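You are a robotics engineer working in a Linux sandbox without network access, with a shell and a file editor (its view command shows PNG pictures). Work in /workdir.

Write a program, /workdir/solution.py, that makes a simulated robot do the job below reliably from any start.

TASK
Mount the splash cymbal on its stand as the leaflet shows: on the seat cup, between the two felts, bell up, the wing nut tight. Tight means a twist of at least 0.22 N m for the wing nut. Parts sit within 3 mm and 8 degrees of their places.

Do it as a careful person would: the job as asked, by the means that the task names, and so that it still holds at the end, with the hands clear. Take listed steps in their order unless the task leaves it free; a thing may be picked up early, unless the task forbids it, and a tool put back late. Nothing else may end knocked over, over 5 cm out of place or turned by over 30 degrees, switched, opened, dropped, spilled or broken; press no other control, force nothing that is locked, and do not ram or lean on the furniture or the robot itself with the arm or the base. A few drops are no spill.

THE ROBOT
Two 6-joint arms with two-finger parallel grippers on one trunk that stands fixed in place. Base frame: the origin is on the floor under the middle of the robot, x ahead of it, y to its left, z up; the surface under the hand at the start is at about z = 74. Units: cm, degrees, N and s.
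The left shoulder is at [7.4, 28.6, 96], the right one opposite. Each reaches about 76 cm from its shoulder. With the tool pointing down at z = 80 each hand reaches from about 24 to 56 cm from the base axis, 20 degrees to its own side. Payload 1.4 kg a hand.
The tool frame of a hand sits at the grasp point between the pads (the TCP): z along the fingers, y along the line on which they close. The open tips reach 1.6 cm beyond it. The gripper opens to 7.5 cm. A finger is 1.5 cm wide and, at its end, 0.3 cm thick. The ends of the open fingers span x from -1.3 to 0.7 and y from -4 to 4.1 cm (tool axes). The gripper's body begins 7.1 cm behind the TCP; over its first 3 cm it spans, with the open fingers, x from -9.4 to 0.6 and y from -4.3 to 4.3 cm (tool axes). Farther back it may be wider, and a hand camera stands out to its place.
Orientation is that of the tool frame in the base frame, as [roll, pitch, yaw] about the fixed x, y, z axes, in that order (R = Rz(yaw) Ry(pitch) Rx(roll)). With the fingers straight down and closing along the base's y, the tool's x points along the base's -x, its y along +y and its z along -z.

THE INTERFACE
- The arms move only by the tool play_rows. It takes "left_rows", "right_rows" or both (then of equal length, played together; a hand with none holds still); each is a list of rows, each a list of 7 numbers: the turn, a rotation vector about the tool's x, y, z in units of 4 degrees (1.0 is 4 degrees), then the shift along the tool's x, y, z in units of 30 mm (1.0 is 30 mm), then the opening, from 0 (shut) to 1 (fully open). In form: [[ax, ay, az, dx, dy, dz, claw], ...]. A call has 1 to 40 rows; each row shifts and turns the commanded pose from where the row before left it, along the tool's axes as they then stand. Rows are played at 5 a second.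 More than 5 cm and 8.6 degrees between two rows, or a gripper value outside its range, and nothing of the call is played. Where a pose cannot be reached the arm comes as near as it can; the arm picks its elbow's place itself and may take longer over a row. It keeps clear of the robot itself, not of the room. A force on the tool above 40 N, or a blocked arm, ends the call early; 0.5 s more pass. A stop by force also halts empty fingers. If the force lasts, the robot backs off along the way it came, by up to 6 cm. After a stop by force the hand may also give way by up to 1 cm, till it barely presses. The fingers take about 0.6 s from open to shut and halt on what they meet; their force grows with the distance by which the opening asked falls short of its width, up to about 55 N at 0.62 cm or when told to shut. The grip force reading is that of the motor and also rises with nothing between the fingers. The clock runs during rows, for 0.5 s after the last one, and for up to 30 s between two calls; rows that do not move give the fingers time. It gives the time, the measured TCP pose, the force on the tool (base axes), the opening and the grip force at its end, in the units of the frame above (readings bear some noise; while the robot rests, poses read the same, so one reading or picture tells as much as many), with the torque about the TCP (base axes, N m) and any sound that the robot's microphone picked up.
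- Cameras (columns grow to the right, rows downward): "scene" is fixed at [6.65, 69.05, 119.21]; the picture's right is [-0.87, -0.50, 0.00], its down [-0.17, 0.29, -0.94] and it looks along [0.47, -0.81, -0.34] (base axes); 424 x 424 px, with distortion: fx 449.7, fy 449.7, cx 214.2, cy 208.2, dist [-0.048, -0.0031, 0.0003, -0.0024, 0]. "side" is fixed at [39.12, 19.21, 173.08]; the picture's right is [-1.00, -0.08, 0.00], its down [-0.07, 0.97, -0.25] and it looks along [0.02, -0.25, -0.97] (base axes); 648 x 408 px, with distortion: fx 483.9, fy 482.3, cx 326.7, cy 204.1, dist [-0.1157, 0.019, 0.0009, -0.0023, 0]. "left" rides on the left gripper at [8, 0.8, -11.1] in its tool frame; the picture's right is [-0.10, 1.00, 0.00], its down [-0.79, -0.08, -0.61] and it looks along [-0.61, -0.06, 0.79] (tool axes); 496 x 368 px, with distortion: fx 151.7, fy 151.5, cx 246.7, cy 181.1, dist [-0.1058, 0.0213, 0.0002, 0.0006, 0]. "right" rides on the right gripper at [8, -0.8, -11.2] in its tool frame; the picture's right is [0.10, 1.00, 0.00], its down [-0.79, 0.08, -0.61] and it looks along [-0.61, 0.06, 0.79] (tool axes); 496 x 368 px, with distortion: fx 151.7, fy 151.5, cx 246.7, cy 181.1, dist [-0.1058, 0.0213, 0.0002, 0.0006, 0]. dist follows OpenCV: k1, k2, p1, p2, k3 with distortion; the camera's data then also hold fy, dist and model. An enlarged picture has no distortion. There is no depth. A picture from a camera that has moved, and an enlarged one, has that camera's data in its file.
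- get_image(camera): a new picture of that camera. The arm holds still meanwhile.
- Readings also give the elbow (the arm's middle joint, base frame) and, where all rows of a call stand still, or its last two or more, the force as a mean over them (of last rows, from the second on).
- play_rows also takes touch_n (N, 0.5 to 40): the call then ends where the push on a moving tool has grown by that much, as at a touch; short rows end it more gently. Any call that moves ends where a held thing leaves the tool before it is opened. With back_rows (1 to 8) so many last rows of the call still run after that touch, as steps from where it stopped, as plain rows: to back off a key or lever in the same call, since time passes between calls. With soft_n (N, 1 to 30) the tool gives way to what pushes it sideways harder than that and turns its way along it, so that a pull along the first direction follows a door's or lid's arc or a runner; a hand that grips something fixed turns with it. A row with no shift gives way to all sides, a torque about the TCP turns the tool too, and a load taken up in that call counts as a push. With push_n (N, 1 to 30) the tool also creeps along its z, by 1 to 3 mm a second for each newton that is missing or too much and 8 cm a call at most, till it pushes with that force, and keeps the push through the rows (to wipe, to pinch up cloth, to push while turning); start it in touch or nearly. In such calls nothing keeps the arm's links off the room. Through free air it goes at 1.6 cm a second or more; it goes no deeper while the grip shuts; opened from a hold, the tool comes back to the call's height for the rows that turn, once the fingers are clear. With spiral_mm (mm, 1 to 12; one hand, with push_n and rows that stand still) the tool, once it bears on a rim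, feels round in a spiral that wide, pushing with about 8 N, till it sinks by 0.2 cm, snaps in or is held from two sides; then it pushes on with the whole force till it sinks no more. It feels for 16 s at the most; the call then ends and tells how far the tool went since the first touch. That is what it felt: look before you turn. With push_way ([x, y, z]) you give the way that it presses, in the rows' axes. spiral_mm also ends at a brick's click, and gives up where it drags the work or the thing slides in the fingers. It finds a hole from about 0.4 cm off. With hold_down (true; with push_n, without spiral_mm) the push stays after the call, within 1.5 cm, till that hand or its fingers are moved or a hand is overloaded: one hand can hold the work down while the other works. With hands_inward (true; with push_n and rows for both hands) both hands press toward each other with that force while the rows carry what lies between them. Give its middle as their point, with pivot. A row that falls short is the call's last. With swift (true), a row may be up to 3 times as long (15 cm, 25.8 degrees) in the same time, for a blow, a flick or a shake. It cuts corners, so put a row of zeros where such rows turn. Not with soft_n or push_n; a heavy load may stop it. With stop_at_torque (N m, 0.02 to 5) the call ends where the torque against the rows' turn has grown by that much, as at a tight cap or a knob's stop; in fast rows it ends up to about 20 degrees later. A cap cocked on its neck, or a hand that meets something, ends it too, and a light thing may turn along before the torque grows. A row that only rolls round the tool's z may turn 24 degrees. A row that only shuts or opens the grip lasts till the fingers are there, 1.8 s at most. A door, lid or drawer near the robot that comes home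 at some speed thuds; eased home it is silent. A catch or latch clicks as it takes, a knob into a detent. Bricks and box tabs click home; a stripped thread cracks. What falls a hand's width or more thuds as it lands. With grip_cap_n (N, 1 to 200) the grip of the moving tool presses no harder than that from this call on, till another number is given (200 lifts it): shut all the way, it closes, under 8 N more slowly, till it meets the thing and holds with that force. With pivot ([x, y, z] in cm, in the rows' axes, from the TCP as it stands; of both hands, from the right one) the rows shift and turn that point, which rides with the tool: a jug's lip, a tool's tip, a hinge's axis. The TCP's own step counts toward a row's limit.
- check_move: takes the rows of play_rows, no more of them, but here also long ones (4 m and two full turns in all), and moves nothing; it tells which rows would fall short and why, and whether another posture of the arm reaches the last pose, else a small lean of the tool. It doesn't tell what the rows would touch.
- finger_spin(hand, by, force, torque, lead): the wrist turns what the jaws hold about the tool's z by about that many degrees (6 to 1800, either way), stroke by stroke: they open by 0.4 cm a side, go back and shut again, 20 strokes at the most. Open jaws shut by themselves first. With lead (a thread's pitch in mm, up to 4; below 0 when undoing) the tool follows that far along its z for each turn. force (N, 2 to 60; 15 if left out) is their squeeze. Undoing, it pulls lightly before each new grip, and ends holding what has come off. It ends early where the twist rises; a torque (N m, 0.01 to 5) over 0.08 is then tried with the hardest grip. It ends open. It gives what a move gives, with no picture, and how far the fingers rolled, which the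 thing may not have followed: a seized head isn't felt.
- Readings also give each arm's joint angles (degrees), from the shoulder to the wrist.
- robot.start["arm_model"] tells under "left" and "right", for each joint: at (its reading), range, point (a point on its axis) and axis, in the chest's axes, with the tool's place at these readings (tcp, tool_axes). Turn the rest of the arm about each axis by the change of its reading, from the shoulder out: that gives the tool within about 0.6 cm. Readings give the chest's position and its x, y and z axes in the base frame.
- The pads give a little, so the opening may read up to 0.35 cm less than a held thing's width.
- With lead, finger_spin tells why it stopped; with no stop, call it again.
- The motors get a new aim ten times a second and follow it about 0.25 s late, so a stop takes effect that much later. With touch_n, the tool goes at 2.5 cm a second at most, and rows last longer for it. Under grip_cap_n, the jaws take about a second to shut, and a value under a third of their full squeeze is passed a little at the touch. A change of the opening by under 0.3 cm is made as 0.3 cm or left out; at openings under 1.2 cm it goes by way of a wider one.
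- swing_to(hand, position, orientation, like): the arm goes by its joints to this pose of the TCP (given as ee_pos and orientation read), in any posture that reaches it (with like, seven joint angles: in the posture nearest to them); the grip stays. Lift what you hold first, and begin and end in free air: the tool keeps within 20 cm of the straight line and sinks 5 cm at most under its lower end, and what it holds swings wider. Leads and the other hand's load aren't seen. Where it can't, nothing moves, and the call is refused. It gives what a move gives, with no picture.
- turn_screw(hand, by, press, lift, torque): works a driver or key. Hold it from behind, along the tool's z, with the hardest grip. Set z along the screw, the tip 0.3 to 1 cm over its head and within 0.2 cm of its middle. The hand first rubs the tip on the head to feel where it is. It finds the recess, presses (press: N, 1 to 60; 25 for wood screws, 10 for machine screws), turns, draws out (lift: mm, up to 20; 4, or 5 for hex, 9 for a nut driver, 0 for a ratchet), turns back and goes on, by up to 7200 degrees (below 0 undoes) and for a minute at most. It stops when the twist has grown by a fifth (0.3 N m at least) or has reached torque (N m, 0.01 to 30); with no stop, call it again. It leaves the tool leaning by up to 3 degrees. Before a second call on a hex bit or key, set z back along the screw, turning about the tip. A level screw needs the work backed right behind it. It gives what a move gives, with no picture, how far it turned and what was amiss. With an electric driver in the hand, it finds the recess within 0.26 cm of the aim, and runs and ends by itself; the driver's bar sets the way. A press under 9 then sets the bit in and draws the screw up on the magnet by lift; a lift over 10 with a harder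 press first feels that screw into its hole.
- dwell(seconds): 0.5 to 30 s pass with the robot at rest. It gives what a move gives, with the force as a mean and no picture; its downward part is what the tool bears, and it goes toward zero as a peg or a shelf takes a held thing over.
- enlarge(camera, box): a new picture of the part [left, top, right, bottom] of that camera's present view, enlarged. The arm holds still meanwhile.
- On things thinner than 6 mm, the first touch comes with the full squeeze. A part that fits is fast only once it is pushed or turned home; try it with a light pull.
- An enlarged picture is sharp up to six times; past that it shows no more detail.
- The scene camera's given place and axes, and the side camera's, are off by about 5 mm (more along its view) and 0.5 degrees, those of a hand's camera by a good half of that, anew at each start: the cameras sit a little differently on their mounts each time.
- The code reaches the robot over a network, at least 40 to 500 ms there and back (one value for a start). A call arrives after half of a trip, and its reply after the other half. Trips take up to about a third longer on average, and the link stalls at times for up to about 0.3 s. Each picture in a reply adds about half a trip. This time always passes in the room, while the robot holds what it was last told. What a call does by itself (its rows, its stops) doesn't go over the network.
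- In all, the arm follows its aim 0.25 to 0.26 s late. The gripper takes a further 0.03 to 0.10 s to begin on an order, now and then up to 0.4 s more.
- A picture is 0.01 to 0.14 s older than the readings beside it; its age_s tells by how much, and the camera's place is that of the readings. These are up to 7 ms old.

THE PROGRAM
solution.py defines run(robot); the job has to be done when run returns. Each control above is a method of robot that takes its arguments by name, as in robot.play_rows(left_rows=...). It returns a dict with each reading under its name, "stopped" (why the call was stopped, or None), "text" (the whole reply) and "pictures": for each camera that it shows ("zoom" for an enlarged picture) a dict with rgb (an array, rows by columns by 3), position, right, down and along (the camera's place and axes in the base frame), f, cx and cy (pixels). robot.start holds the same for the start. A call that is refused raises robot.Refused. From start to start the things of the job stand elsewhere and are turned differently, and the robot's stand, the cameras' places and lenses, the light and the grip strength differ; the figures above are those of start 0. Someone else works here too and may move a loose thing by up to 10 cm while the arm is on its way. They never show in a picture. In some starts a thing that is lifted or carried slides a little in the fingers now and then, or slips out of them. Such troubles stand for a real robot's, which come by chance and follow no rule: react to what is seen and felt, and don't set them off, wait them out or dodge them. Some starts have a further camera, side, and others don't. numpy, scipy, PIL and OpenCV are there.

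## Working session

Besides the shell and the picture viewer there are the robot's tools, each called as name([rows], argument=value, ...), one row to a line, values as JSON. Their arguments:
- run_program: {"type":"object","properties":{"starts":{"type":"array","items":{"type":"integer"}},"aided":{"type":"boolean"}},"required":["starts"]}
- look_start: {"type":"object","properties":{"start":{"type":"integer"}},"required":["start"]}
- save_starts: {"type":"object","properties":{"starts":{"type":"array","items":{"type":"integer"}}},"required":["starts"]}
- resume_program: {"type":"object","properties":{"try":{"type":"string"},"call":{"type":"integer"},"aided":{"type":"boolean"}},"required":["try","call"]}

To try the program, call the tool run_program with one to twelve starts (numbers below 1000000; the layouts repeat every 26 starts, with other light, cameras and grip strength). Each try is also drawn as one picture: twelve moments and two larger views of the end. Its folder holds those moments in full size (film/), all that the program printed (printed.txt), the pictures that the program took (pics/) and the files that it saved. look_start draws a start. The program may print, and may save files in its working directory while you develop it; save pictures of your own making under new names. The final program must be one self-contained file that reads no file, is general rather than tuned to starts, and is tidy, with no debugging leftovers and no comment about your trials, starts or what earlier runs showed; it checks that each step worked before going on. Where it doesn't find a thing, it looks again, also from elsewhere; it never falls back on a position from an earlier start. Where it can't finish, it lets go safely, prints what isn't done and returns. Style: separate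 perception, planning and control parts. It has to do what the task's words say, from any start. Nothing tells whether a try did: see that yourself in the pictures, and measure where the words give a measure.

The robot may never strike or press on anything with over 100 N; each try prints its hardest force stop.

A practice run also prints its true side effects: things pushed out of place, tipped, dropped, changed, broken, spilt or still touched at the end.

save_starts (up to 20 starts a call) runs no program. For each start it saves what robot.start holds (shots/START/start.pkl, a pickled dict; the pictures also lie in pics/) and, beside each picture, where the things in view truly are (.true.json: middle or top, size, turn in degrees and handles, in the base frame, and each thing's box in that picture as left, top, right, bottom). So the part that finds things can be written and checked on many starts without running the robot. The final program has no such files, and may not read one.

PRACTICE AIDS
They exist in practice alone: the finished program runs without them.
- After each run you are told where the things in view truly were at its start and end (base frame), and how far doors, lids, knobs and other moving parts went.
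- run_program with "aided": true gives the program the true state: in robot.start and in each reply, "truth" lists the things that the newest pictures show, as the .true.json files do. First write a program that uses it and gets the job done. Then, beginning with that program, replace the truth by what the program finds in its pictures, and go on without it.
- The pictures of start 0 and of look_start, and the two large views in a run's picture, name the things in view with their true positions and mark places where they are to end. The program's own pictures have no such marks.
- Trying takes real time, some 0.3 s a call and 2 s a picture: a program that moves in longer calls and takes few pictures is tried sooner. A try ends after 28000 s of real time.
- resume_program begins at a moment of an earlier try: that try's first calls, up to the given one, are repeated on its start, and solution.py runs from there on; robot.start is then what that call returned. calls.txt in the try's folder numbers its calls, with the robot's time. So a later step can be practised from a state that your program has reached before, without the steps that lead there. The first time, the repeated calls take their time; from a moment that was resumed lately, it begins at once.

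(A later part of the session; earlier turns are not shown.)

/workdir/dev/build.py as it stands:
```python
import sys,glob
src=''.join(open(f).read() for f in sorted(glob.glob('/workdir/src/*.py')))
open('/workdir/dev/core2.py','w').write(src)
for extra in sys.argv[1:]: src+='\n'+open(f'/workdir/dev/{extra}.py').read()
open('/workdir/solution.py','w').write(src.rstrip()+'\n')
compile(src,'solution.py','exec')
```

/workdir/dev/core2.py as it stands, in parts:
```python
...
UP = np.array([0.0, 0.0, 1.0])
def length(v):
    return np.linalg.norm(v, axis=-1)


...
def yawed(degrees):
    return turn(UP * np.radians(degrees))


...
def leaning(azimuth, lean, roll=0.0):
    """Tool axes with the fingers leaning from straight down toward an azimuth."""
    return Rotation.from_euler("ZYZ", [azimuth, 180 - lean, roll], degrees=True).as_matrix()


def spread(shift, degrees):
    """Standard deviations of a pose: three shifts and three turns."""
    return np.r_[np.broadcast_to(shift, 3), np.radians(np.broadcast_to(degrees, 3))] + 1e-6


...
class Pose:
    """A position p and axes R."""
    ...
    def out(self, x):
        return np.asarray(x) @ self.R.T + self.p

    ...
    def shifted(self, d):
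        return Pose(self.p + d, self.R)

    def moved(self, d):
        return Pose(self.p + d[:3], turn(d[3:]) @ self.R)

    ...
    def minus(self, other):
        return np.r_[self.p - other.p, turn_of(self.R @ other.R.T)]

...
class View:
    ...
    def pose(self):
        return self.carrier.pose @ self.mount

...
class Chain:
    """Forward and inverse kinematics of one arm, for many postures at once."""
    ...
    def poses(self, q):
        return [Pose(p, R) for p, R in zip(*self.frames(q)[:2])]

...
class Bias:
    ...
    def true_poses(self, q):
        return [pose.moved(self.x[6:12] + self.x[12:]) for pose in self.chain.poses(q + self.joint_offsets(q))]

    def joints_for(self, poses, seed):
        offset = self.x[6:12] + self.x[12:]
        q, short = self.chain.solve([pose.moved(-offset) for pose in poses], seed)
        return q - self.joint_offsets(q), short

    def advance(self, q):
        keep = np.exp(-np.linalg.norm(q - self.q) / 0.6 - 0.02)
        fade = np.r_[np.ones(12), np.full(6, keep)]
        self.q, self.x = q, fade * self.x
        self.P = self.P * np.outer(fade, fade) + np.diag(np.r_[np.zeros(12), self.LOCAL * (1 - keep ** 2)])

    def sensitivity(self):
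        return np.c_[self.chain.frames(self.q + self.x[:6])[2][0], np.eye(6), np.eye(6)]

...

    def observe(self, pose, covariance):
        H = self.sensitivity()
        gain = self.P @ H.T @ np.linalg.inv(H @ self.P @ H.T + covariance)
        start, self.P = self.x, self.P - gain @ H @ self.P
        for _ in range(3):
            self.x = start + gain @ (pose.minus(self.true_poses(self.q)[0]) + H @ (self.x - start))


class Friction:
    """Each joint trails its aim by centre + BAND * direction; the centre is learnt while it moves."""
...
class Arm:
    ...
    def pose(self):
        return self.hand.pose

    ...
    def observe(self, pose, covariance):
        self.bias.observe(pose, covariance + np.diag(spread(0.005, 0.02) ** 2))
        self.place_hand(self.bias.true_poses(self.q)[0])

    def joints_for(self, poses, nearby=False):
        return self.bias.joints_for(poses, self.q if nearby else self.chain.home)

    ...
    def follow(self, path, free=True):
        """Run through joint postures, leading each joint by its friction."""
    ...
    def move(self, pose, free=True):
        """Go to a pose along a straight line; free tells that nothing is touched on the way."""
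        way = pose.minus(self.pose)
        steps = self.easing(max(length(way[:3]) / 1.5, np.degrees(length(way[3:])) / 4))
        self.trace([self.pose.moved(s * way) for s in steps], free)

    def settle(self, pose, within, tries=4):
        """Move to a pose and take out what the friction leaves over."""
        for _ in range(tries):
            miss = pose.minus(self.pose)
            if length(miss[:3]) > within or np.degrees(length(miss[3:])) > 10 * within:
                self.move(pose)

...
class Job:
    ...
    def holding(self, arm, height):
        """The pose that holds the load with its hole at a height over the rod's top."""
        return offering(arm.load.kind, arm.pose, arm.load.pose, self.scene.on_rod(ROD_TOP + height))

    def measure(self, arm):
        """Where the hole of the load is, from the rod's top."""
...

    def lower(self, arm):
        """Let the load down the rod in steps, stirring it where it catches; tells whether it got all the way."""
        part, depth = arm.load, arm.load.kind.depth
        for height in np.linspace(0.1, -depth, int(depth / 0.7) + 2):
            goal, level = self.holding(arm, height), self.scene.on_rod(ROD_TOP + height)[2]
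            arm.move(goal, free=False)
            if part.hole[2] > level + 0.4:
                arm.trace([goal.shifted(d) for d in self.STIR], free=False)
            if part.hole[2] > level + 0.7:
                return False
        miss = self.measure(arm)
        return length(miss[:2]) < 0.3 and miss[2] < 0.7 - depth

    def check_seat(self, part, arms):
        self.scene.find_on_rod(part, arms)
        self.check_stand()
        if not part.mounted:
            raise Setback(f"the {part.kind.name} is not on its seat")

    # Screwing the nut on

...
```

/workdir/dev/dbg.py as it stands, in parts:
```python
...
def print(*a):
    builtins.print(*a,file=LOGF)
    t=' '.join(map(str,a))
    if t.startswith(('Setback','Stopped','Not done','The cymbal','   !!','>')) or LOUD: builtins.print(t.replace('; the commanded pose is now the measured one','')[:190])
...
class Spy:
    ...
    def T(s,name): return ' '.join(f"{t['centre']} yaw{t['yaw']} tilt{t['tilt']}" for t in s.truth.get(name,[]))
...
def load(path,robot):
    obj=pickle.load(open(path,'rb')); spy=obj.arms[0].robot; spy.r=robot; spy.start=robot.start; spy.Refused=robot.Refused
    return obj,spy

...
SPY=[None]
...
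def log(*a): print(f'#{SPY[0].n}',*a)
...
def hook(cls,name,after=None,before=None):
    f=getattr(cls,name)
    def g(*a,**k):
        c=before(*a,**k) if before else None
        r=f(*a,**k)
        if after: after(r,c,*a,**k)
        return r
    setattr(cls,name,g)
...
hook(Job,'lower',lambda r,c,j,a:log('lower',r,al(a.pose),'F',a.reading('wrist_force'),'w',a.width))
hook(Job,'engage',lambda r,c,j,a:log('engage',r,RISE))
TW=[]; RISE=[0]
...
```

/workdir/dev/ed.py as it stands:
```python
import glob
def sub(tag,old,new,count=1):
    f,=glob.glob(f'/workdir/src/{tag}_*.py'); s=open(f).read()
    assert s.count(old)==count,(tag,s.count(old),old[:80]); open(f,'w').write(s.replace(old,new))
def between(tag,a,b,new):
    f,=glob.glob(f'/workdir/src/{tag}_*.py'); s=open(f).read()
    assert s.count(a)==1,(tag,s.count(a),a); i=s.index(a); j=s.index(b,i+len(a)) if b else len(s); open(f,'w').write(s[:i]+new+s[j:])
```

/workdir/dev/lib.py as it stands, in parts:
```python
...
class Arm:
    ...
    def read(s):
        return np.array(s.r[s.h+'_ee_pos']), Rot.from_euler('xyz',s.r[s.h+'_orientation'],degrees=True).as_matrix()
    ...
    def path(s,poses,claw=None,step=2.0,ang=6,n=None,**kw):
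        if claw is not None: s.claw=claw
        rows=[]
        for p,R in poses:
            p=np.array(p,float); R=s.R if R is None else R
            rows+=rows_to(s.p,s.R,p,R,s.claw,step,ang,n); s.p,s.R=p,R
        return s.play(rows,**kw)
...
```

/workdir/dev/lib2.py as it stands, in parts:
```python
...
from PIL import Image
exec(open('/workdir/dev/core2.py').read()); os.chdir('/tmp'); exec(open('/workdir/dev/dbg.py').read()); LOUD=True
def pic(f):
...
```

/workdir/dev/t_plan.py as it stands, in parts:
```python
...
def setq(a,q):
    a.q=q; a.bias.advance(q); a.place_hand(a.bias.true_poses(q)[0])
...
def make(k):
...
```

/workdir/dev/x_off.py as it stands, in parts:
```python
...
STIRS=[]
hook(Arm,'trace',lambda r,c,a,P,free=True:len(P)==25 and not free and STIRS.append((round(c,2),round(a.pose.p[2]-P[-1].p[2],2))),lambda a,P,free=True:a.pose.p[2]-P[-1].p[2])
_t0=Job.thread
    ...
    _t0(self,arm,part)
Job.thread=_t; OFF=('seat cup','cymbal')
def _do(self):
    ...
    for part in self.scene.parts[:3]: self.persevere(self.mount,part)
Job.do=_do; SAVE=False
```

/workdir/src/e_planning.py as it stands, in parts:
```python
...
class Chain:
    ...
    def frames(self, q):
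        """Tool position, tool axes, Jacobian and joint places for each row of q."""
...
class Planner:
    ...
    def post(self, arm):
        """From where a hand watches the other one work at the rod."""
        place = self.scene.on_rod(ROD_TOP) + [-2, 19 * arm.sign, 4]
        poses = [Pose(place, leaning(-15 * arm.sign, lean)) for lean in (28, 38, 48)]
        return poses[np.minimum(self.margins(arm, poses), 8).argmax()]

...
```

View /workdir/pics/m.png

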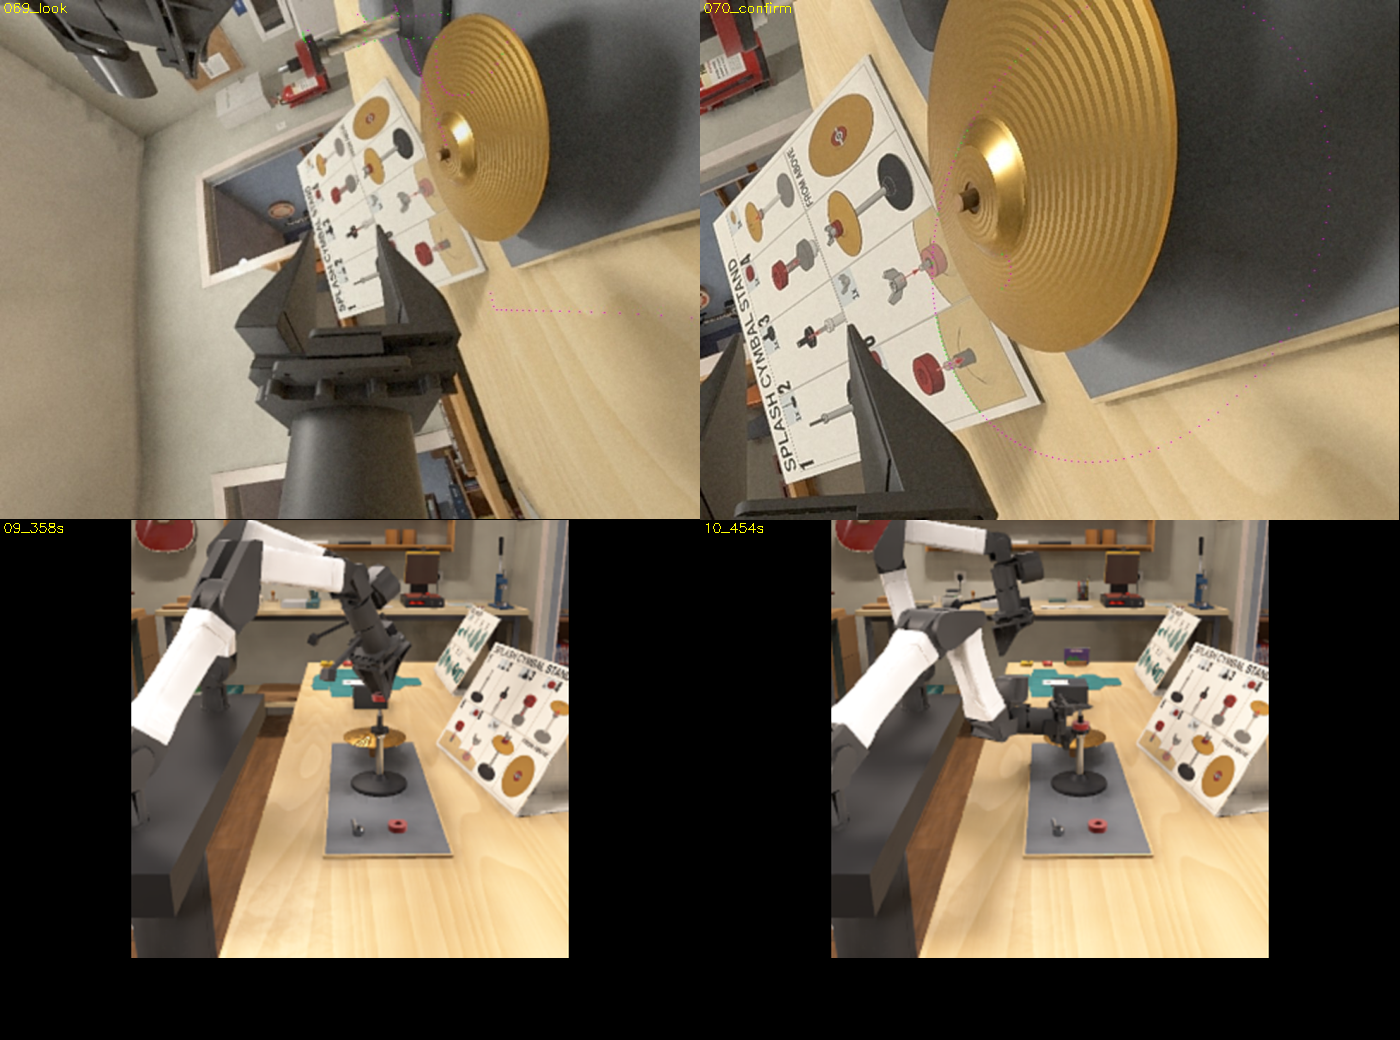

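```bash
cd /workdir; cat > dev/t_drift.py <<'E'
import sys; sys.path.insert(0,'/workdir/dev')
from t_plan import *
np.set_printoptions(precision=2)
for seed in range(3):
    job=make(1); a=job.arms[1]; rg=np.random.default_rng(seed)
    setq(a,a.joints_for([job.planner.post(a)])[0][0]); T=a.pose.moved(spread(.5,1.5)*rg.normal(size=6))
    V=Pose([46,20,89],leaning(-60,85,-90)); qv=a.joints_for([V])[0][0]; out=[]
    for i in range(61):
        s=spread(.03,.08) if i%2 else spread(.01,.03)
        a.observe(T.moved(spread(.06,.12)*rg.normal(size=6)),np.diag(s**2))
        if i in(0,3,10,30,60): d=a.bias.true_poses(qv)[0].minus(V); out.append(f'{d[:3]} {np.degrees(length(d[3:])):.1f}')
    print(*out)
E
python3 dev/t_drift.py; python3 - <<'E'
import sys; sys.path.insert(0,'dev')
from ed import *
sub('f','self.chain.frames(self.q + self.x[:6])[2][0]','self.chain.frames(self.q)[2][0]')
sub('f','''    def observe(self, pose, covariance):
        H = self.sensitivity()
''','''    def observe(self, pose, covariance):
        self.advance(self.q)
        H = self.sensitivity()
''')
E
python3 dev/build.py; python3 dev/t_drift.py
```

```text
[0.02 0.04 0.26] 0.7 [ 0.01 -0.02  0.18] 1.6 [-0.09 -0.27  0.47] 1.2 [-0.17 -0.    0.38] 0.7 [-0.17 -0.15  0.4 ] 1.1
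[-0.04  0.77  0.44] 2.7 [-0.    0.71  0.42] 2.8 [-0.79  0.85  0.57] 2.4 [-0.91  0.79  0.7 ] 2.1 [-0.75  0.75  0.6 ] 2.4
[0.04 0.38 0.27] 5.9 [-0.02  0.3   0.2 ] 4.6 [-0.85  0.31  0.68] 4.7 [-0.43  0.34  0.4 ] 5.2 [-0.47  0.35  0.39] 5.1
[0.02 0.04 0.26] 0.7 [ 0.01 -0.01  0.27] 0.8 [0.04 0.04 0.35] 0.7 [-0.07  0.03  0.31] 0.9 [-0.   -0.08  0.25] 0.7
[-0.04  0.77  0.44] 2.7 [-0.09  0.68  0.41] 2.8 [0.01 0.78 0.33] 2.8 [-0.05  0.75  0.33] 2.7 [0.04 0.68 0.44] 2.9
[0.04 0.38 0.27] 5.9 [0.03 0.33 0.33] 5.8 [0.01 0.19 0.32] 5.9 [0.1  0.32 0.28] 5.9 [-0.02  0.39  0.15] 5.9
```

```bash
cd /workdir; sed -i "s/Job.do=_do; SAVE=False/Job.do=_do/; s/OFF=('seat cup','cymbal')/OFF=('cymbal',)/; s/STIRS.append((round(c,2),round(a.pose.p\[2\]-P\[-1\].p\[2\],2)))/STIRS.append(f'{c:.2f}>{a.pose.p[2]-P[-1].p[2]:.2f}')/" dev/x_off.py; python3 dev/build.py dbg x_off
```

```text
(no output)
```

run_program(starts=[27,4], aided=true)

```text
start 27: the program ran to its end; ended at 379 s after 389 calls; force stops 0; side effects: none; picture: runs/037_start27/film.png
truly, at the start (base frame, cm): seat cup middle [45.5, -15.5, 76.7], turned -90.0 degrees; cymbal felt middle [55.1, -17.3, 75.5], turned 28.0 degrees; splash cymbal middle [50.0, 15.0, 80.4], turned -90.0 degrees; cymbal felt middle [54.0, -24.0, 75.5], turned -90.0 degrees; wing nut middle [45.0, -24.0, 76.1], turned -65.0 degrees; cymbal stand middle [50.0, -3.0, 83.3], turned -90.0 degrees; grey parts board middle [50.0, -3.0, 77.8], turned -90.0 degrees
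truly, at the end (base frame, cm): seat cup middle [50.1, -3.0, 88.9], turned -82.0 degrees; cymbal felt middle [50.1, -3.0, 88.6], turned 17.0 degrees; splash cymbal middle [50.1, -2.9, 88.7], turned -69.0 degrees; cymbal felt middle [54.0, -24.0, 75.5], turned -90.0 degrees; wing nut middle [45.0, -24.0, 76.1], turned -65.0 degrees; address label middle [46.3, 64.0, 81.5], turned -90.0 degrees; label feeder middle [50.6, 64.0, 77.7], turned -90.0 degrees
> off cymbal [0.17 0.   0.  ] True [] [50.0, -3.0, 83.3] yaw-90.0 tilt0
> off cymbal [0.12 0.12 0.  ] False ['0.85>0.75'] [50.0, -3.0, 83.3] yaw-90.0 tilt0
> off cymbal [0.   0.17 0.  ] True [] [50.0, -3.0, 83.3] yaw-90.0 tilt0
> off cymbal [-0.12  0.12  0.  ] True [] [50.0, -3.0, 83.3] yaw-90.0 tilt0
> off cymbal [-0.17  0.    0.  ] True [] [50.0, -3.0, 83.3] yaw-90.0 tilt0
> off cymbal [-0.12 -0.12  0.  ] True [] [50.0, -3.0, 83.3] yaw-90.0 tilt0
> off cymbal [-0.   -0.17  0.  ] True ['0.85>0.14'] [50.0, -3.0, 83.3] yaw-90.0 tilt0
> off cymbal [ 0.12 -0.12  0.  ] True [] [50.0, -3.0, 83.3] yaw-90.0 tilt0
Not done: the felt is not mounted, the wing nut is not mounted, the wing nut is not tight.

start 4: the program ran to its end; ended at 437 s after 398 calls; force stops 0; side effects: none; picture: runs/037_start4/film.png
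truly, at the start (base frame, cm): seat cup middle [39.7, -7.1, 76.7], turned -104.0 degrees; cymbal felt middle [50.0, -5.5, 75.5], turned -90.0 degrees; splash cymbal middle [45.0, 25.0, 80.4], turned -90.0 degrees; cymbal felt middle [47.3, -12.1, 75.5], turned 96.0 degrees; wing nut middle [40.0, -14.0, 76.1], turned -65.0 degrees; cymbal stand middle [45.0, 7.0, 83.3], turned -90.0 degrees; grey parts board middle [45.0, 7.0, 77.8], turned -90.0 degrees
truly, at the end (base frame, cm): seat cup middle [45.0, 7.0, 88.9], turned -94.0 degrees; cymbal felt middle [45.0, 7.0, 88.6], turned -71.0 degrees; splash cymbal middle [45.1, 6.9, 88.7], turned -114.0 degrees; cymbal felt middle [47.3, -12.1, 75.5], turned 96.0 degrees; wing nut middle [40.0, -14.0, 76.1], turned -65.0 degrees; cymbal stand middle [45.0, 7.0, 83.3], turned -90.0 degrees; grey parts board middle [45.0, 7.0, 77.8], turned -90.0 degrees; address label middle [41.3, 74.0, 81.5], turned -90.0 degrees
   !! 69 ['stopped in row 7 (right hand): the held thing left the tool']
Setback: the felt left the fingers.
> lost felt at [51.66 -5.83 88.63] w 1.88 from [50.52 -6.33 75.51] stand [45.44  6.24] now [50.6, -4.8, 75.5] yaw-85.0 tilt0 [47.3, -12.1, 75.5] yaw96.0 tilt0
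> off cymbal [0.17 0.   0.  ] False ['0.90>0.77'] [45.0, 7.0, 83.3] yaw-90.0 tilt0
> off cymbal [0.12 0.12 0.  ] False ['0.89>0.66'] [45.0, 7.0, 83.3] yaw-90.0 tilt0
> off cymbal [0.   0.17 0.  ] False ['0.86>0.74'] [45.0, 7.0, 83.3] yaw-90.0 tilt0
> off cymbal [-0.12  0.12  0.  ] False ['0.92>0.74'] [45.0, 7.0, 83.3] yaw-90.0 tilt0
> off cymbal [-0.17  0.    0.  ] False ['0.80>0.72'] [45.0, 7.0, 83.3] yaw-90.0 tilt0
> off cymbal [-0.12 -0.12  0.  ] True [] [45.0, 7.0, 83.3] yaw-90.0 tilt0
> off cymbal [-0.   -0.17  0.  ] True [] [45.0, 7.0, 83.3] yaw-90.0 tilt0
> off cymbal [ 0.12 -0.12  0.  ] False ['0.74>0.57', '1.15>1.17'] [45.0, 7.0, 83.3] yaw-90.0 tilt0
Not done: the felt is not mounted, the wing nut is not mounted, the wing nut is not tight.
```

```bash
cd /workdir; python3 - <<'E'
import sys; sys.path.insert(0,'dev')
from ed import *
between('g','    def lower(self, arm):','    def check_seat(','''    def lower(self, arm):
        """Let the load down the rod in steps; tells whether it got all the way."""
        depth = arm.load.kind.depth
        if not all(self.sink(arm, height) for height in np.linspace(0.1, -depth, int(depth / 0.7) + 2)):
            return False
        miss = self.measure(arm)
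        return length(miss[:2]) < 0.35 and miss[2] < 0.7 - depth

    def sink(self, arm, height):
        """Let the load down to a height; where it catches, it is lifted a little and tried all round."""
        goal = self.holding(arm, height)
        arm.move(goal, free=False)
        for angle in 0, 180, 60, 240, 120, 300:
            if (lag := arm.pose.p[2] - goal.p[2]) < 0.5:
                break
            for up in lag + 0.4, 0:
                arm.move(goal.shifted(0.2 * yawed(angle)[:, 0] + up * UP), free=False)
        return arm.pose.p[2] - goal.p[2] < 0.5

''')
between('g','    STIR =','    SURVEYS','')
import re
s=open('dev/x_off.py').read()
s=re.sub(r"hook\(Arm,'trace'.*\n","hook(Job,'sink',lambda r,c,j,a,h:SPY[0].n-c>1 and STIRS.append(f'{h:.1f}:{(SPY[0].n-c)//2}{r}'),lambda j,a,h:SPY[0].n)\n",s).replace("OFF=('cymbal',)","OFF=('cymbal','seat cup')")
open('dev/x_off.py','w').write(s)
E
python3 dev/build.py dbg x_off
```

```text
(no output)
```

run_program(starts=[31,4], aided=true)

```text
start 31: the program ran to its end; ended at 662 s after 660 calls; force stops 0; side effects: none; picture: runs/038_start31/film.png
truly, at the start (base frame, cm): seat cup middle [35.5, -5.5, 76.7], turned -90.0 degrees; cymbal felt middle [45.0, -5.5, 75.5], turned -90.0 degrees; splash cymbal middle [40.0, 25.0, 80.4], turned -90.0 degrees; cymbal felt middle [42.5, -11.6, 75.5], turned -135.0 degrees; wing nut middle [35.0, -14.0, 76.1], turned -65.0 degrees; cymbal stand middle [40.0, 7.0, 83.3], turned -90.0 degrees; grey parts board middle [40.0, 7.0, 77.8], turned -90.0 degrees; leaflet middle [69.8, 8.9, 87.3], turned -87.0 degrees
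truly, at the end (base frame, cm): seat cup middle [40.1, 7.0, 88.9], turned -67.0 degrees; cymbal felt middle [40.1, 7.0, 88.6], turned -64.0 degrees; splash cymbal middle [40.1, 7.0, 88.7], turned -120.0 degrees; cymbal felt middle [42.5, -11.6, 75.5], turned -135.0 degrees; wing nut middle [35.0, -14.0, 76.1], turned -65.0 degrees; cymbal stand middle [40.0, 7.0, 83.3], turned -90.0 degrees; grey parts board middle [40.0, 7.0, 77.8], turned -90.0 degrees; address label middle [36.3, 74.0, 81.5], turned -90.0 degrees
> off seat cup [0.17 0.   0.  ] True [] [40.0, 7.0, 83.3] yaw-90.0 tilt0
> off seat cup [0.12 0.12 0.  ] True ['-1.2:5True'] [40.0, 7.0, 83.3] yaw-90.0 tilt0
> off seat cup [0.   0.17 0.  ] True [] [40.0, 7.0, 83.3] yaw-90.0 tilt0
> off seat cup [-0.12  0.12  0.  ] True [] [40.0, 7.0, 83.3] yaw-90.0 tilt0
> off seat cup [-0.17  0.    0.  ] True [] [40.0, 7.0, 83.3] yaw-90.0 tilt0
> off seat cup [-0.12 -0.12  0.  ] True [] [40.0, 7.0, 83.3] yaw-90.0 tilt0
> off seat cup [-0.   -0.17  0.  ] True [] [40.0, 7.0, 83.3] yaw-90.0 tilt0
> off seat cup [ 0.12 -0.12  0.  ] True [] [40.0, 7.0, 83.3] yaw-90.0 tilt0
> off cymbal [0.17 0.   0.  ] True ['-1.9:2True'] [40.0, 7.0, 83.3] yaw-90.0 tilt0
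> off cymbal [0.12 0.12 0.  ] False ['-1.9:6False'] [40.0, 7.0, 83.3] yaw-90.0 tilt0
> off cymbal [0.   0.17 0.  ] False ['-1.9:6False'] [40.0, 7.0, 83.3] yaw-90.0 tilt0
> off cymbal [-0.12  0.12  0.  ] True ['-1.9:6True'] [40.0, 7.0, 83.3] yaw-90.0 tilt0
> off cymbal [-0.17  0.    0.  ] True ['-1.9:1True'] [40.0, 7.0, 83.3] yaw-90.0 tilt0
> off cymbal [-0.12 -0.12  0.  ] False ['-1.9:6False'] [40.0, 7.0, 83.3] yaw-90.0 tilt0
> off cymbal [-0.   -0.17  0.  ] True [] [40.0, 7.0, 83.3] yaw-90.0 tilt0
> off cymbal [ 0.12 -0.12  0.  ] True ['-1.9:2True'] [40.0, 7.0, 83.3] yaw-90.0 tilt0
Not done: the felt is not mounted, the wing nut is not mounted, the wing nut is not tight.

start 4: the program ran to its end; ended at 583 s after 645 calls; force stops 0; side effects: none; picture: runs/038_start4/film.png
truly, at the start (base frame, cm): seat cup middle [39.7, -7.1, 76.7], turned -104.0 degrees; cymbal felt middle [50.0, -5.5, 75.5], turned -90.0 degrees; splash cymbal middle [45.0, 25.0, 80.4], turned -90.0 degrees; cymbal felt middle [47.3, -12.1, 75.5], turned 96.0 degrees; wing nut middle [40.0, -14.0, 76.1], turned -65.0 degrees; cymbal stand middle [45.0, 7.0, 83.3], turned -90.0 degrees; grey parts board middle [45.0, 7.0, 77.8], turned -90.0 degrees
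truly, at the end (base frame, cm): seat cup middle [45.1, 7.1, 88.9], turned -82.0 degrees; cymbal felt middle [45.2, 7.1, 88.6], turned -87.0 degrees; splash cymbal middle [45.1, 7.1, 88.7], turned -107.0 degrees; cymbal felt middle [47.3, -12.1, 75.5], turned 96.0 degrees; wing nut middle [40.0, -14.0, 76.1], turned -65.0 degrees; cymbal stand middle [45.0, 7.0, 83.3], turned -90.0 degrees; grey parts board middle [45.0, 7.0, 77.8], turned -90.0 degrees; address label middle [41.3, 74.0, 81.5], turned -90.0 degrees
> off seat cup [0.17 0.   0.  ] False ['-0.6:6False'] [45.0, 7.0, 83.3] yaw-90.0 tilt0
> off seat cup [0.12 0.12 0.  ] False ['-0.6:6False'] [45.0, 7.0, 83.3] yaw-90.0 tilt0
> off seat cup [0.   0.17 0.  ] False ['-0.6:6False'] [45.0, 7.0, 83.3] yaw-90.0 tilt0
> off seat cup [-0.12  0.12  0.  ] False ['-0.6:6False'] [45.0, 7.0, 83.3] yaw-90.0 tilt0
> off seat cup [-0.17  0.    0.  ] True [] [45.0, 7.0, 83.3] yaw-90.0 tilt0
> off seat cup [-0.12 -0.12  0.  ] True [] [45.0, 7.0, 83.3] yaw-90.0 tilt0
> off seat cup [-0.   -0.17  0.  ] True [] [45.0, 7.0, 83.3] yaw-90.0 tilt0
> off seat cup [ 0.12 -0.12  0.  ] True ['-1.2:1True'] [45.0, 7.0, 83.3] yaw-90.0 tilt0
> off cymbal [0.17 0.   0.  ] True ['-1.9:2True'] [45.0, 7.0, 83.3] yaw-90.0 tilt0
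> off cymbal [0.12 0.12 0.  ] True ['-1.9:2True'] [45.0, 7.0, 83.3] yaw-90.0 tilt0
> off cymbal [0.   0.17 0.  ] False ['-1.9:6False'] [45.0, 7.0, 83.3] yaw-90.0 tilt0
> off cymbal [-0.12  0.12  0.  ] True [] [45.0, 7.0, 83.3] yaw-90.0 tilt0
> off cymbal [-0.17  0.    0.  ] True ['-1.9:1True'] [45.0, 7.0, 83.3] yaw-90.0 tilt0
> off cymbal [-0.12 -0.12  0.  ] True [] [45.0, 7.0, 83.3] yaw-90.0 tilt0
> off cymbal [-0.   -0.17  0.  ] True ['-1.9:2True'] [45.0, 7.0, 83.3] yaw-90.0 tilt0
> off cymbal [ 0.12 -0.12  0.  ] True ['-1.9:2True'] [45.0, 7.0, 83.3] yaw-90.0 tilt0
Not done: the felt is not mounted, the wing nut is not mounted, the wing nut is not tight.
```

```bash
cd /workdir; grep -n "gauge seat\|lower\|> off" runs/038_start4/log.txt | head -24 | cut -c1-170; python3 - <<'E'
import pickle,sys,numpy as np
sys.path.insert(0,'dev')
from core2 import *
np.set_printoptions(precision=2,suppress=True,linewidth=200)
FL=pickle.load(open('runs/038_start4/follow.pkl','rb'))
st=pickle.load(open('shots/4/start.pkl','rb')); ref=None
for f in FL:
    if 34<=f['n']<=62:
        ch=Chain(st,f['side']); P=ch.poses(f['q'])[0]; G=ch.poses(f['path'][-1])[0]
        if ref is None: ref=G.p
        print(f['n'],f['side'][0],f['free'],'goal',G.p-ref,'at',P.p-ref,'lag',np.degrees(f['aim']-f['q']),f['F'])
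E
```

```text
13:#28 gauge seat cup True 0.99 rod 0.83 hole [0.05 0.34 1.79] t0.7 y42 d [-0.08  0.23 -0.24] | truth [45.1, 7.4, 95.3] y-92.0 t0 tint [0.08 0.11] [0.11 0.12]
14:#38 gauge seat cup True 0.97 rod 0.84 hole [-0.19  0.27  0.76] t0.3 y44 d [-0.1   0.05  0.01] | truth [44.8, 7.3, 94.3] y-91.0 t1 tint [0.09 0.11] [0.15 0.16]
15:#46 gauge seat cup True 0.98 rod 0.84 hole [0.02 0.22 0.84] t0.4 y44 d [-0.13  0.1  -0.02] | truth [45.0, 7.2, 94.3] y-91.0 t0 tint [0.08 0.12] [0.16 0.15]
16:#53 gauge seat cup True 0.98 rod 0.84 hole [0.09 0.05 0.78] t0.4 y45 d [ 0.06 -0.05  0.  ] | truth [45.1, 7.0, 94.3] y-91.0 t0 tint [0.09 0.12] [0.15 0.17]
17:#67 lower False az43 l40 F [1.2, 1.3, 2.4] w 1.12
18:> off seat cup [0.17 0.   0.  ] False ['-0.6:6False'] [45.0, 7.0, 83.3] yaw-90.0 tilt0
19:#76 gauge seat cup True 0.98 rod 0.82 hole [ 0.08 -0.04  0.44] t0.2 y43 d [ 0.06 -0.06 -0.04] | truth [45.1, 7.0, 93.9] y-92.0 t0 tint [0.09 0.11] [0.16 0.14]
20:#90 lower False az42 l40 F [1.6, 1.4, 2.4] w 1.12
21:> off seat cup [0.12 0.12 0.  ] False ['-0.6:6False'] [45.0, 7.0, 83.3] yaw-90.0 tilt0
22:#98 gauge seat cup True 0.98 rod 0.85 hole [-0.03  0.12  0.67] t0.1 y42 d [ 0.    0.01 -0.05] | truth [45.0, 7.1, 94.2] y-94.0 t0 tint [0.09 0.12] [0.15 0.17]
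23:#112 lower False az40 l39 F [1.2, 0.7, 2.5] w 1.12
24:> off seat cup [0.   0.17 0.  ] False ['-0.6:6False'] [45.0, 7.0, 83.3] yaw-90.0 tilt0
25:#122 gauge seat cup True 0.97 rod 0.83 hole [-0.18  0.09  0.52] t0.3 y43 d [-0.18  0.13 -0.01] | truth [44.9, 7.1, 94.0] y-92.0 t0 tint [0.08 0.12] [0.17 0.16]
26:#131 gauge seat cup True 0.97 rod 0.84 hole [0.18 0.01 0.65] t0.4 y43 d [ 0.08 -0.05  0.  ] | truth [45.2, 7.0, 94.1] y-92.0 t0 tint [0.09 0.12] [0.16 0.15]
27:#137 gauge seat cup True 1.00 rod 0.86 hole [0.16 0.   0.87] t0.3 y43 d [ 0.06 -0.04  0.01] | truth [45.2, 7.0, 94.4] y-92.0 t0 tint [0.09 0.11] [0.16 0.16]
28:#151 lower False az41 l40 F [0.1, 0.8, 3.1] w 1.12
29:> off seat cup [-0.12  0.12  0.  ] False ['-0.6:6False'] [45.0, 7.0, 83.3] yaw-90.0 tilt0
30:#162 gauge seat cup True 1.00 rod 0.80 hole [-0.05  0.16  0.85] t0.5 y46 d [-0.    0.   -0.02] | truth [45.0, 7.2, 94.3] y-90.0 t0 tint [0.09 0.11] [0.17 0.16]
31:#171 gauge seat cup True 0.96 rod 0.83 hole [-0.02  0.13  0.51] t0.3 y46 d [-0.14  0.08  0.05] | truth [45.0, 7.1, 94.0] y-89.0 t0 tint [0.09 0.13] [0.16 0.15]
32:#183 gauge seat cup True 0.97 rod 0.85 hole [-0.05 -0.04 -4.38] t0.4 y46 d [ 0.09 -0.12 -0.1 ] | truth [45.0, 7.0, 89.2] y-90.0 t0 tint [0.09 0.11] [0.12 0.09]
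33:#183 lower True az44 l39 F [-0.2, -0.1, 1.4] w 1.12
34:> off seat cup [-0.17  0.    0.  ] True [] [45.0, 7.0, 83.3] yaw-90.0 tilt0
35:#194 gauge seat cup True 0.95 rod 0.81 hole [0.16 0.29 0.9 ] t0.6 y43 d [-0.06  0.09  0.05] | truth [45.2, 7.3, 94.4] y-92.0 t0 tint [0.09 0.11] [0.15 0.16]
36:#203 gauge seat cup True 0.98 rod 0.81 hole [-0.13  0.04  0.48] t0.2 y43 d [-0.03  0.02 -0.05] | truth [44.9, 7.1, 94.0] y-92.0 t0 tint [0.09 0.11] [0.16 0.15]
34 r True goal [0. 0. 0.] at [-0.11  0.12  0.21] lag [ 0.06 -1.    0.9  -0.96 -0.04  0.37] [1.3, 1.5, 0.6]
39 r True goal [ 0.08 -0.1   0.67] at [ 0.09 -0.06  0.58] lag [-0.24 -1.19 -0.14 -0.02  0.28 -0.33] [-0.6, -0.1, -1.6]
40 r True goal [ 0.08 -0.1   0.67] at [ 0.15 -0.02  0.6 ] lag [-0.21 -1.05  0.36 -0.16 -0.31 -0.38] [1.7, 1.3, -0.1]
41 r True goal [ 0.08 -0.1   0.67] at [ 0.08 -0.08  0.58] lag [-0.21 -1.1  -0.49  0.38 -0.31 -0.42] [-0.5, 0.2, -0.6]
42 r True goal [ 0.07 -0.1  -0.03] at [ 0.19 -0.04  0.28] lag [-0.2  -1.02  1.   -0.63  0.3  -0.32] [1.2, 1.2, 0.3]
47 r True goal [ 0.19 -0.22  0.69] at [ 0.03 -0.38  0.32] lag [-0.19  0.49 -0.5  -0.11  0.32 -0.23] [-1.2, -1.4, -0.1]
48 r True goal [ 0.19 -0.21  0.68] at [ 0.18 -0.27  0.68] lag [-0.17 -1.1  -0.3  -0.73  0.32  0.38] [0.2, 0.5, -0.4]
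49 r True goal [ 0.18 -0.21 -0.02] at [ 0.17 -0.12  0.21] lag [ 0.03 -0.9   0.64 -0.6   0.38  0.33] [1.3, 0.9, 0.4]
54 r False goal [ 0.28 -0.14 -0.42] at [ 0.23 -0.22 -0.54] lag [-0.26  0.39  0.96 -1.2   0.19 -0.2 ] [-1.4, -1.5, 0.5]
55 r False goal [ 0.27 -0.14 -1.08] at [ 0.26 -0.15 -0.53] lag [-0.21 -0.97  1.74 -1.85 -0.28  0.25] [1.2, 0.5, 2.7]
56 r False goal [ 0.47 -0.13 -0.1 ] at [ 0.47 -0.14 -0.29] lag [-0.11  0.45 -0.28  0.06  0.08 -0.15] [-1.8, -1.4, 0.1]
57 r False goal [ 0.46 -0.13 -1.08] at [ 0.59  0.06 -0.46] lag [ 0.03 -0.76  1.25 -0.74  0.45  0.33] [2.5, 2.0, 2.1]
58 r False goal [ 0.06 -0.13 -0.01] at [ 0.27 -0.24 -0.1 ] lag [ 0.26 -1.41  0.19 -0.17  0.24  0.38] [-0.3, 0.5, -1.6]
59 r False goal [ 0.06 -0.13 -1.09] at [ 0.36 -0.06 -0.5 ] lag [ 0.21 -0.53  0.69 -0.08 -0.28  0.34] [2.7, 0.8, 1.3]
60 r False goal [ 0.35  0.05 -0.02] at [ 0.38  0.01 -0.22] lag [ 0.12  0.61 -0.61  0.37 -0.27 -0.3 ] [-2.2, -0.6, -0.6]
61 r False goal [ 0.34  0.06 -1.09] at [ 0.57  0.22 -0.46] lag [ 0.13 -0.73  1.19 -0.56 -0.13 -0.24] [2.6, 1.9, 2.2]
62 r False goal [ 0.14 -0.28 -0.  ] at [ 0.32 -0.42 -0.35] lag [ 0.02 -1.42 -0.33  0.26  0.38 -0.25] [0.2, -0.4, -0.4]
```

```bash
cd /workdir; cat > dev/t_fr2.py <<'E'
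import pickle,sys,glob,numpy as np
sys.path.insert(0,'dev')
from core2 import *
np.set_printoptions(precision=2,suppress=True,linewidth=200)
R=[(f,pickle.load(open(f,'rb'))) for f in sorted(glob.glob('runs/02[89]*/follow.pkl')+glob.glob('runs/03[1-8]*/follow.pkl'))]
class F2:
    def __init__(s,qc=5,q0=.05,pb=1.,qb=0.,qbm=0.):
        s.x=np.c_[np.zeros(6),Friction.BAND]; s.P=np.array([np.diag([5.,pb])]*6); s.a=qc,q0,qb,qbm
    def lag(s,d): return s.x[:,0]+s.x[:,1]*d
    def learn(s,lag,d,moved):
        qc,q0,qb,qbm=s.a; sur=lag-s.lag(d); sl=(d!=0)&((abs(moved)>np.radians(.08))|(sur*d>0)); m=min(length(moved),.5)
        s.P+=np.diag([qc*m+q0,qb+qbm*m]); H=np.c_[np.ones(6),d]; PH=np.einsum('nij,nj->ni',s.P,H)
        K=sl[:,None]*PH/((H*PH).sum(1)+1)[:,None]; s.x=s.x+K*sur[:,None]; s.P=s.P-K[:,:,None]*PH[:,None]
def ev(mk,show=False):
    E=[];per=[]
    for name,FL in R:
        fr={'left':mk(),'right':mk()}; e0=len(E)
        for f in FL:
            if not f['free']: continue
            F=fr[f['side']]; lag=f['aim']-f['q']; d=f['dir']; mv=f['q']-f['q0']; sur=lag-F.lag(d)
            sl=(d!=0)&((abs(mv)>np.radians(.08))|(sur*d>0))
            if length(mv)<.12 and f['load']: E.append(f['J'][:3]@(sur*sl))
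            F.learn(lag,d,mv)
        if show and len(E)>e0+10: print(name[5:16],len(E)-e0,np.sqrt((np.array(E[e0:])**2).mean(0)),np.degrees(fr['right'].x[:,1]),np.degrees(fr['left'].x[:,1]))
    E=np.array(E); return np.sqrt((E**2).mean(0)).round(3),np.percentile(length(E[:,:2]),90).round(3),len(E)
np.set_printoptions(precision=3)
print('old',ev(Friction))
for pb,qb,qbm in (.3,0,0),(1,0,0),(1,.01,0),(1,.05,0),(1,0,.5),(1,0,2),(1,.02,1),(1,.2,2): print(pb,qb,qbm,ev(lambda:F2(5,.05,pb,qb,qbm)))
for qc,q0 in (2,.02),(10,.02),(5,0),(20,0.05): print(qc,q0,ev(lambda:F2(qc,q0,1,.01,.5)))
np.set_printoptions(precision=2); ev(lambda:F2(5,.05,1,.01,.5),True)
E
python3 dev/t_fr2.py
```

```text
old (array([0.081, 0.078, 0.167]), np.float64(0.168), 1825)
0.3 0 0 (array([0.083, 0.081, 0.169]), np.float64(0.175), 1825)
1 0 0 (array([0.084, 0.082, 0.172]), np.float64(0.18), 1825)
1 0.01 0 (array([0.085, 0.08 , 0.174]), np.float64(0.183), 1825)
1 0.05 0 (array([0.088, 0.081, 0.18 ]), np.float64(0.191), 1825)
1 0 0.5 (array([0.089, 0.083, 0.182]), np.float64(0.194), 1825)
1 0 2 (array([0.096, 0.088, 0.194]), np.float64(0.209), 1825)
1 0.02 1 (array([0.093, 0.085, 0.189]), np.float64(0.202), 1825)
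1 0.2 2 (array([0.1  , 0.091, 0.202]), np.float64(0.217), 1825)
2 0.02 (array([0.092, 0.086, 0.184]), np.float64(0.203), 1825)
10 0.02 (array([0.089, 0.082, 0.183]), np.float64(0.193), 1825)
5 0 (array([0.09 , 0.083, 0.182]), np.float64(0.195), 1825)
20 0.05 (array([0.089, 0.081, 0.185]), np.float64(0.189), 1825)
028_start26 37 [0.08 0.07 0.15] [0.24 0.84 0.62 0.42 0.3  0.44] [0.19 0.75 0.48 0.51 0.26 0.29]
028_start27 40 [0.11 0.13 0.23] [0.14 0.8  0.48 0.28 0.66 0.2 ] [0.22 0.7  0.46 0.52 0.33 0.32]
028_start28 21 [0.09 0.09 0.24] [0.14 0.76 0.48 0.24 0.29 0.31] [0.02 0.58 0.52 0.28 0.47 0.3 ]
028_start29 27 [0.09 0.12 0.19] [0.27 0.93 0.83 0.52 0.51 0.43] [0.24 0.75 0.46 0.55 0.39 0.38]
028_start30 67 [0.08 0.09 0.19] [0.17 0.57 0.27 0.05 0.49 0.34] [0.15 0.75 0.48 0.48 0.23 0.42]
028_start31 45 [0.1  0.11 0.16] [0.18 0.96 0.75 0.6  0.5  0.42] [0.18 0.58 0.38 0.47 0.26 0.34]
028_start32 32 [0.08 0.07 0.2 ] [0.14 0.88 0.78 0.52 0.24 0.43] [0.18 0.61 0.43 0.4  0.29 0.28]
028_start33 23 [0.08 0.06 0.23] [0.14 0.83 0.33 0.3  0.45 0.27] [0.18 0.78 0.46 0.64 0.25 0.69]
028_start34 25 [0.08 0.08 0.12] [0.09 0.84 0.5  0.36 0.26 0.29] [0.16 0.73 0.49 0.28 0.32 0.44]
028_start35 29 [0.07 0.07 0.2 ] [0.45 0.55 0.52 0.53 0.65 0.65] [0.27 0.62 0.52 0.4  0.51 0.54]
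028_start37 43 [0.1  0.07 0.21] [0.09 0.72 0.33 0.26 0.35 0.3 ] [0.09 0.85 0.59 0.43 0.3  0.34]
028_start38 41 [0.09 0.09 0.21] [0.15 0.98 0.54 0.47 0.42 0.35] [0.18 0.58 0.59 0.36 0.48 0.43]
029_start0/ 34 [0.09 0.07 0.16] [0.28 0.82 0.67 0.45 0.47 0.37] [0.26 0.82 0.49 0.35 0.38 0.28]
029_start28 36 [0.08 0.06 0.17] [0.17 0.97 0.59 0.57 0.39 0.46] [0.31 0.76 0.39 0.44 0.51 0.31]
029_start34 32 [0.05 0.07 0.14] [0.08 0.76 0.74 0.54 0.27 0.32] [0.18 0.65 0.3  0.77 0.43 0.49]
029_start35 38 [0.1  0.1  0.23] [0.25 0.75 0.34 0.35 0.56 0.4 ] [0.2  0.64 0.74 0.34 0.31 0.68]
029_start36 30 [0.08 0.08 0.13] [0.24 0.8  0.41 0.37 0.52 0.41] [0.17 0.73 0.43 0.35 0.28 0.33]
029_start4/ 55 [0.08 0.07 0.2 ] [0.17 0.83 0.42 0.11 0.55 0.4 ] [0.2  0.73 0.5  0.39 0.29 0.46]
031_start3/ 35 [0.11 0.07 0.19] [0.22 0.7  0.56 0.48 0.3  0.34] [0.22 0.78 0.41 0.39 0.36 0.29]
031_start5/ 26 [0.11 0.1  0.2 ] [0.24 0.69 0.23 0.39 0.46 0.36] [0.24 0.5  0.51 0.34 0.34 0.39]
031_start7/ 25 [0.12 0.07 0.2 ] [0.16 0.65 0.57 0.61 0.27 0.28] [0.18 0.58 0.33 0.51 0.33 0.31]
032_start1/ 119 [0.14 0.08 0.16] [0.24 0.96 0.54 0.52 0.42 0.11] [0.12 0.78 0.46 0.38 0.34 0.3 ]
032_start11 63 [0.08 0.07 0.16] [0.18 0.77 0.42 0.69 0.43 0.36] [0.11 0.82 0.41 0.32 0.3  0.31]
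032_start6/ 59 [0.1  0.12 0.18] [0.08 0.89 0.07 0.52 0.35 0.34] [0.09 0.63 0.45 0.4  0.24 0.27]
032_start9/ 40 [0.07 0.07 0.17] [0.17 0.8  0.33 0.3  0.4  0.3 ] [0.09 0.82 0.55 0.26 0.3  0.25]
034_start27 55 [0.1  0.08 0.18] [0.16 0.62 0.6  0.65 0.39 0.55] [0.39 0.68 0.5  0.65 0.46 0.39]
034_start32 51 [0.08 0.08 0.21] [0.1  0.77 0.41 0.3  0.26 0.37] [0.13 0.55 0.51 0.45 0.24 0.26]
034_start34 37 [0.07 0.08 0.18] [0.13 0.87 0.64 0.44 0.28 0.38] [0.19 0.69 0.4  0.35 0.47 0.52]
034_start37 43 [0.09 0.09 0.18] [0.12 0.76 0.71 0.52 0.31 0.59] [0.18 0.71 0.51 0.56 0.3  0.64]
036_start27 90 [0.09 0.07 0.18] [0.13 0.83 0.44 0.79 0.34 0.37] [0.1  0.46 0.34 0.47 0.54 0.45]
036_start4/ 97 [0.09 0.09 0.2 ] [0.35 0.84 0.27 0.38 0.4  0.35] [0.18 0.49 0.4  0.29 0.35 0.37]
037_start27 83 [0.08 0.08 0.21] [0.17 0.72 0.35 0.5  0.35 0.23] [0.1  0.81 0.37 0.81 0.34 0.47]
037_start4/ 82 [0.06 0.07 0.16] [0.13 0.68 0.36 0.25 0.3  0.22] [0.16 0.88 0.54 0.5  0.34 0.52]
038_start31 129 [0.08 0.08 0.15] [0.22 0.61 0.56 0.52 0.38 0.35] [0.13 0.81 0.43 0.54 0.43 0.42]
038_start4/ 133 [0.07 0.08 0.18] [0.16 0.68 0.4  0.26 0.32 0.29] [0.13 0.86 0.47 0.39 0.36 0.32]
```

```bash
cd /workdir; python3 - <<'E'
import sys; sys.path.insert(0,'dev')
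from ed import *
sub('g','''            for up in lag + 0.4, 0:
                arm.move(goal.shifted(0.2 * yawed(angle)[:, 0] + up * UP), free=False)
''','''            aside = goal.shifted(0.17 * yawed(angle)[:, 0])
            arm.settle(aside.shifted((lag + 0.6) * UP), 0.1, 2)
            arm.move(aside, free=False)
''')
s=open('dev/dbg.py').read()
s=s.replace("hook(Job,'engage'","hook(Job,'sink',lambda r,c,j,a,h:SPY[0].n-c>1 and log('sink',f'{h:.1f}',SPY[0].n-c,r),lambda j,a,h:SPY[0].n)\nhook(Job,'engage'",1)
open('dev/dbg.py','w').write(s)
E
python3 dev/build.py dbg
```

```text
(no output)
```

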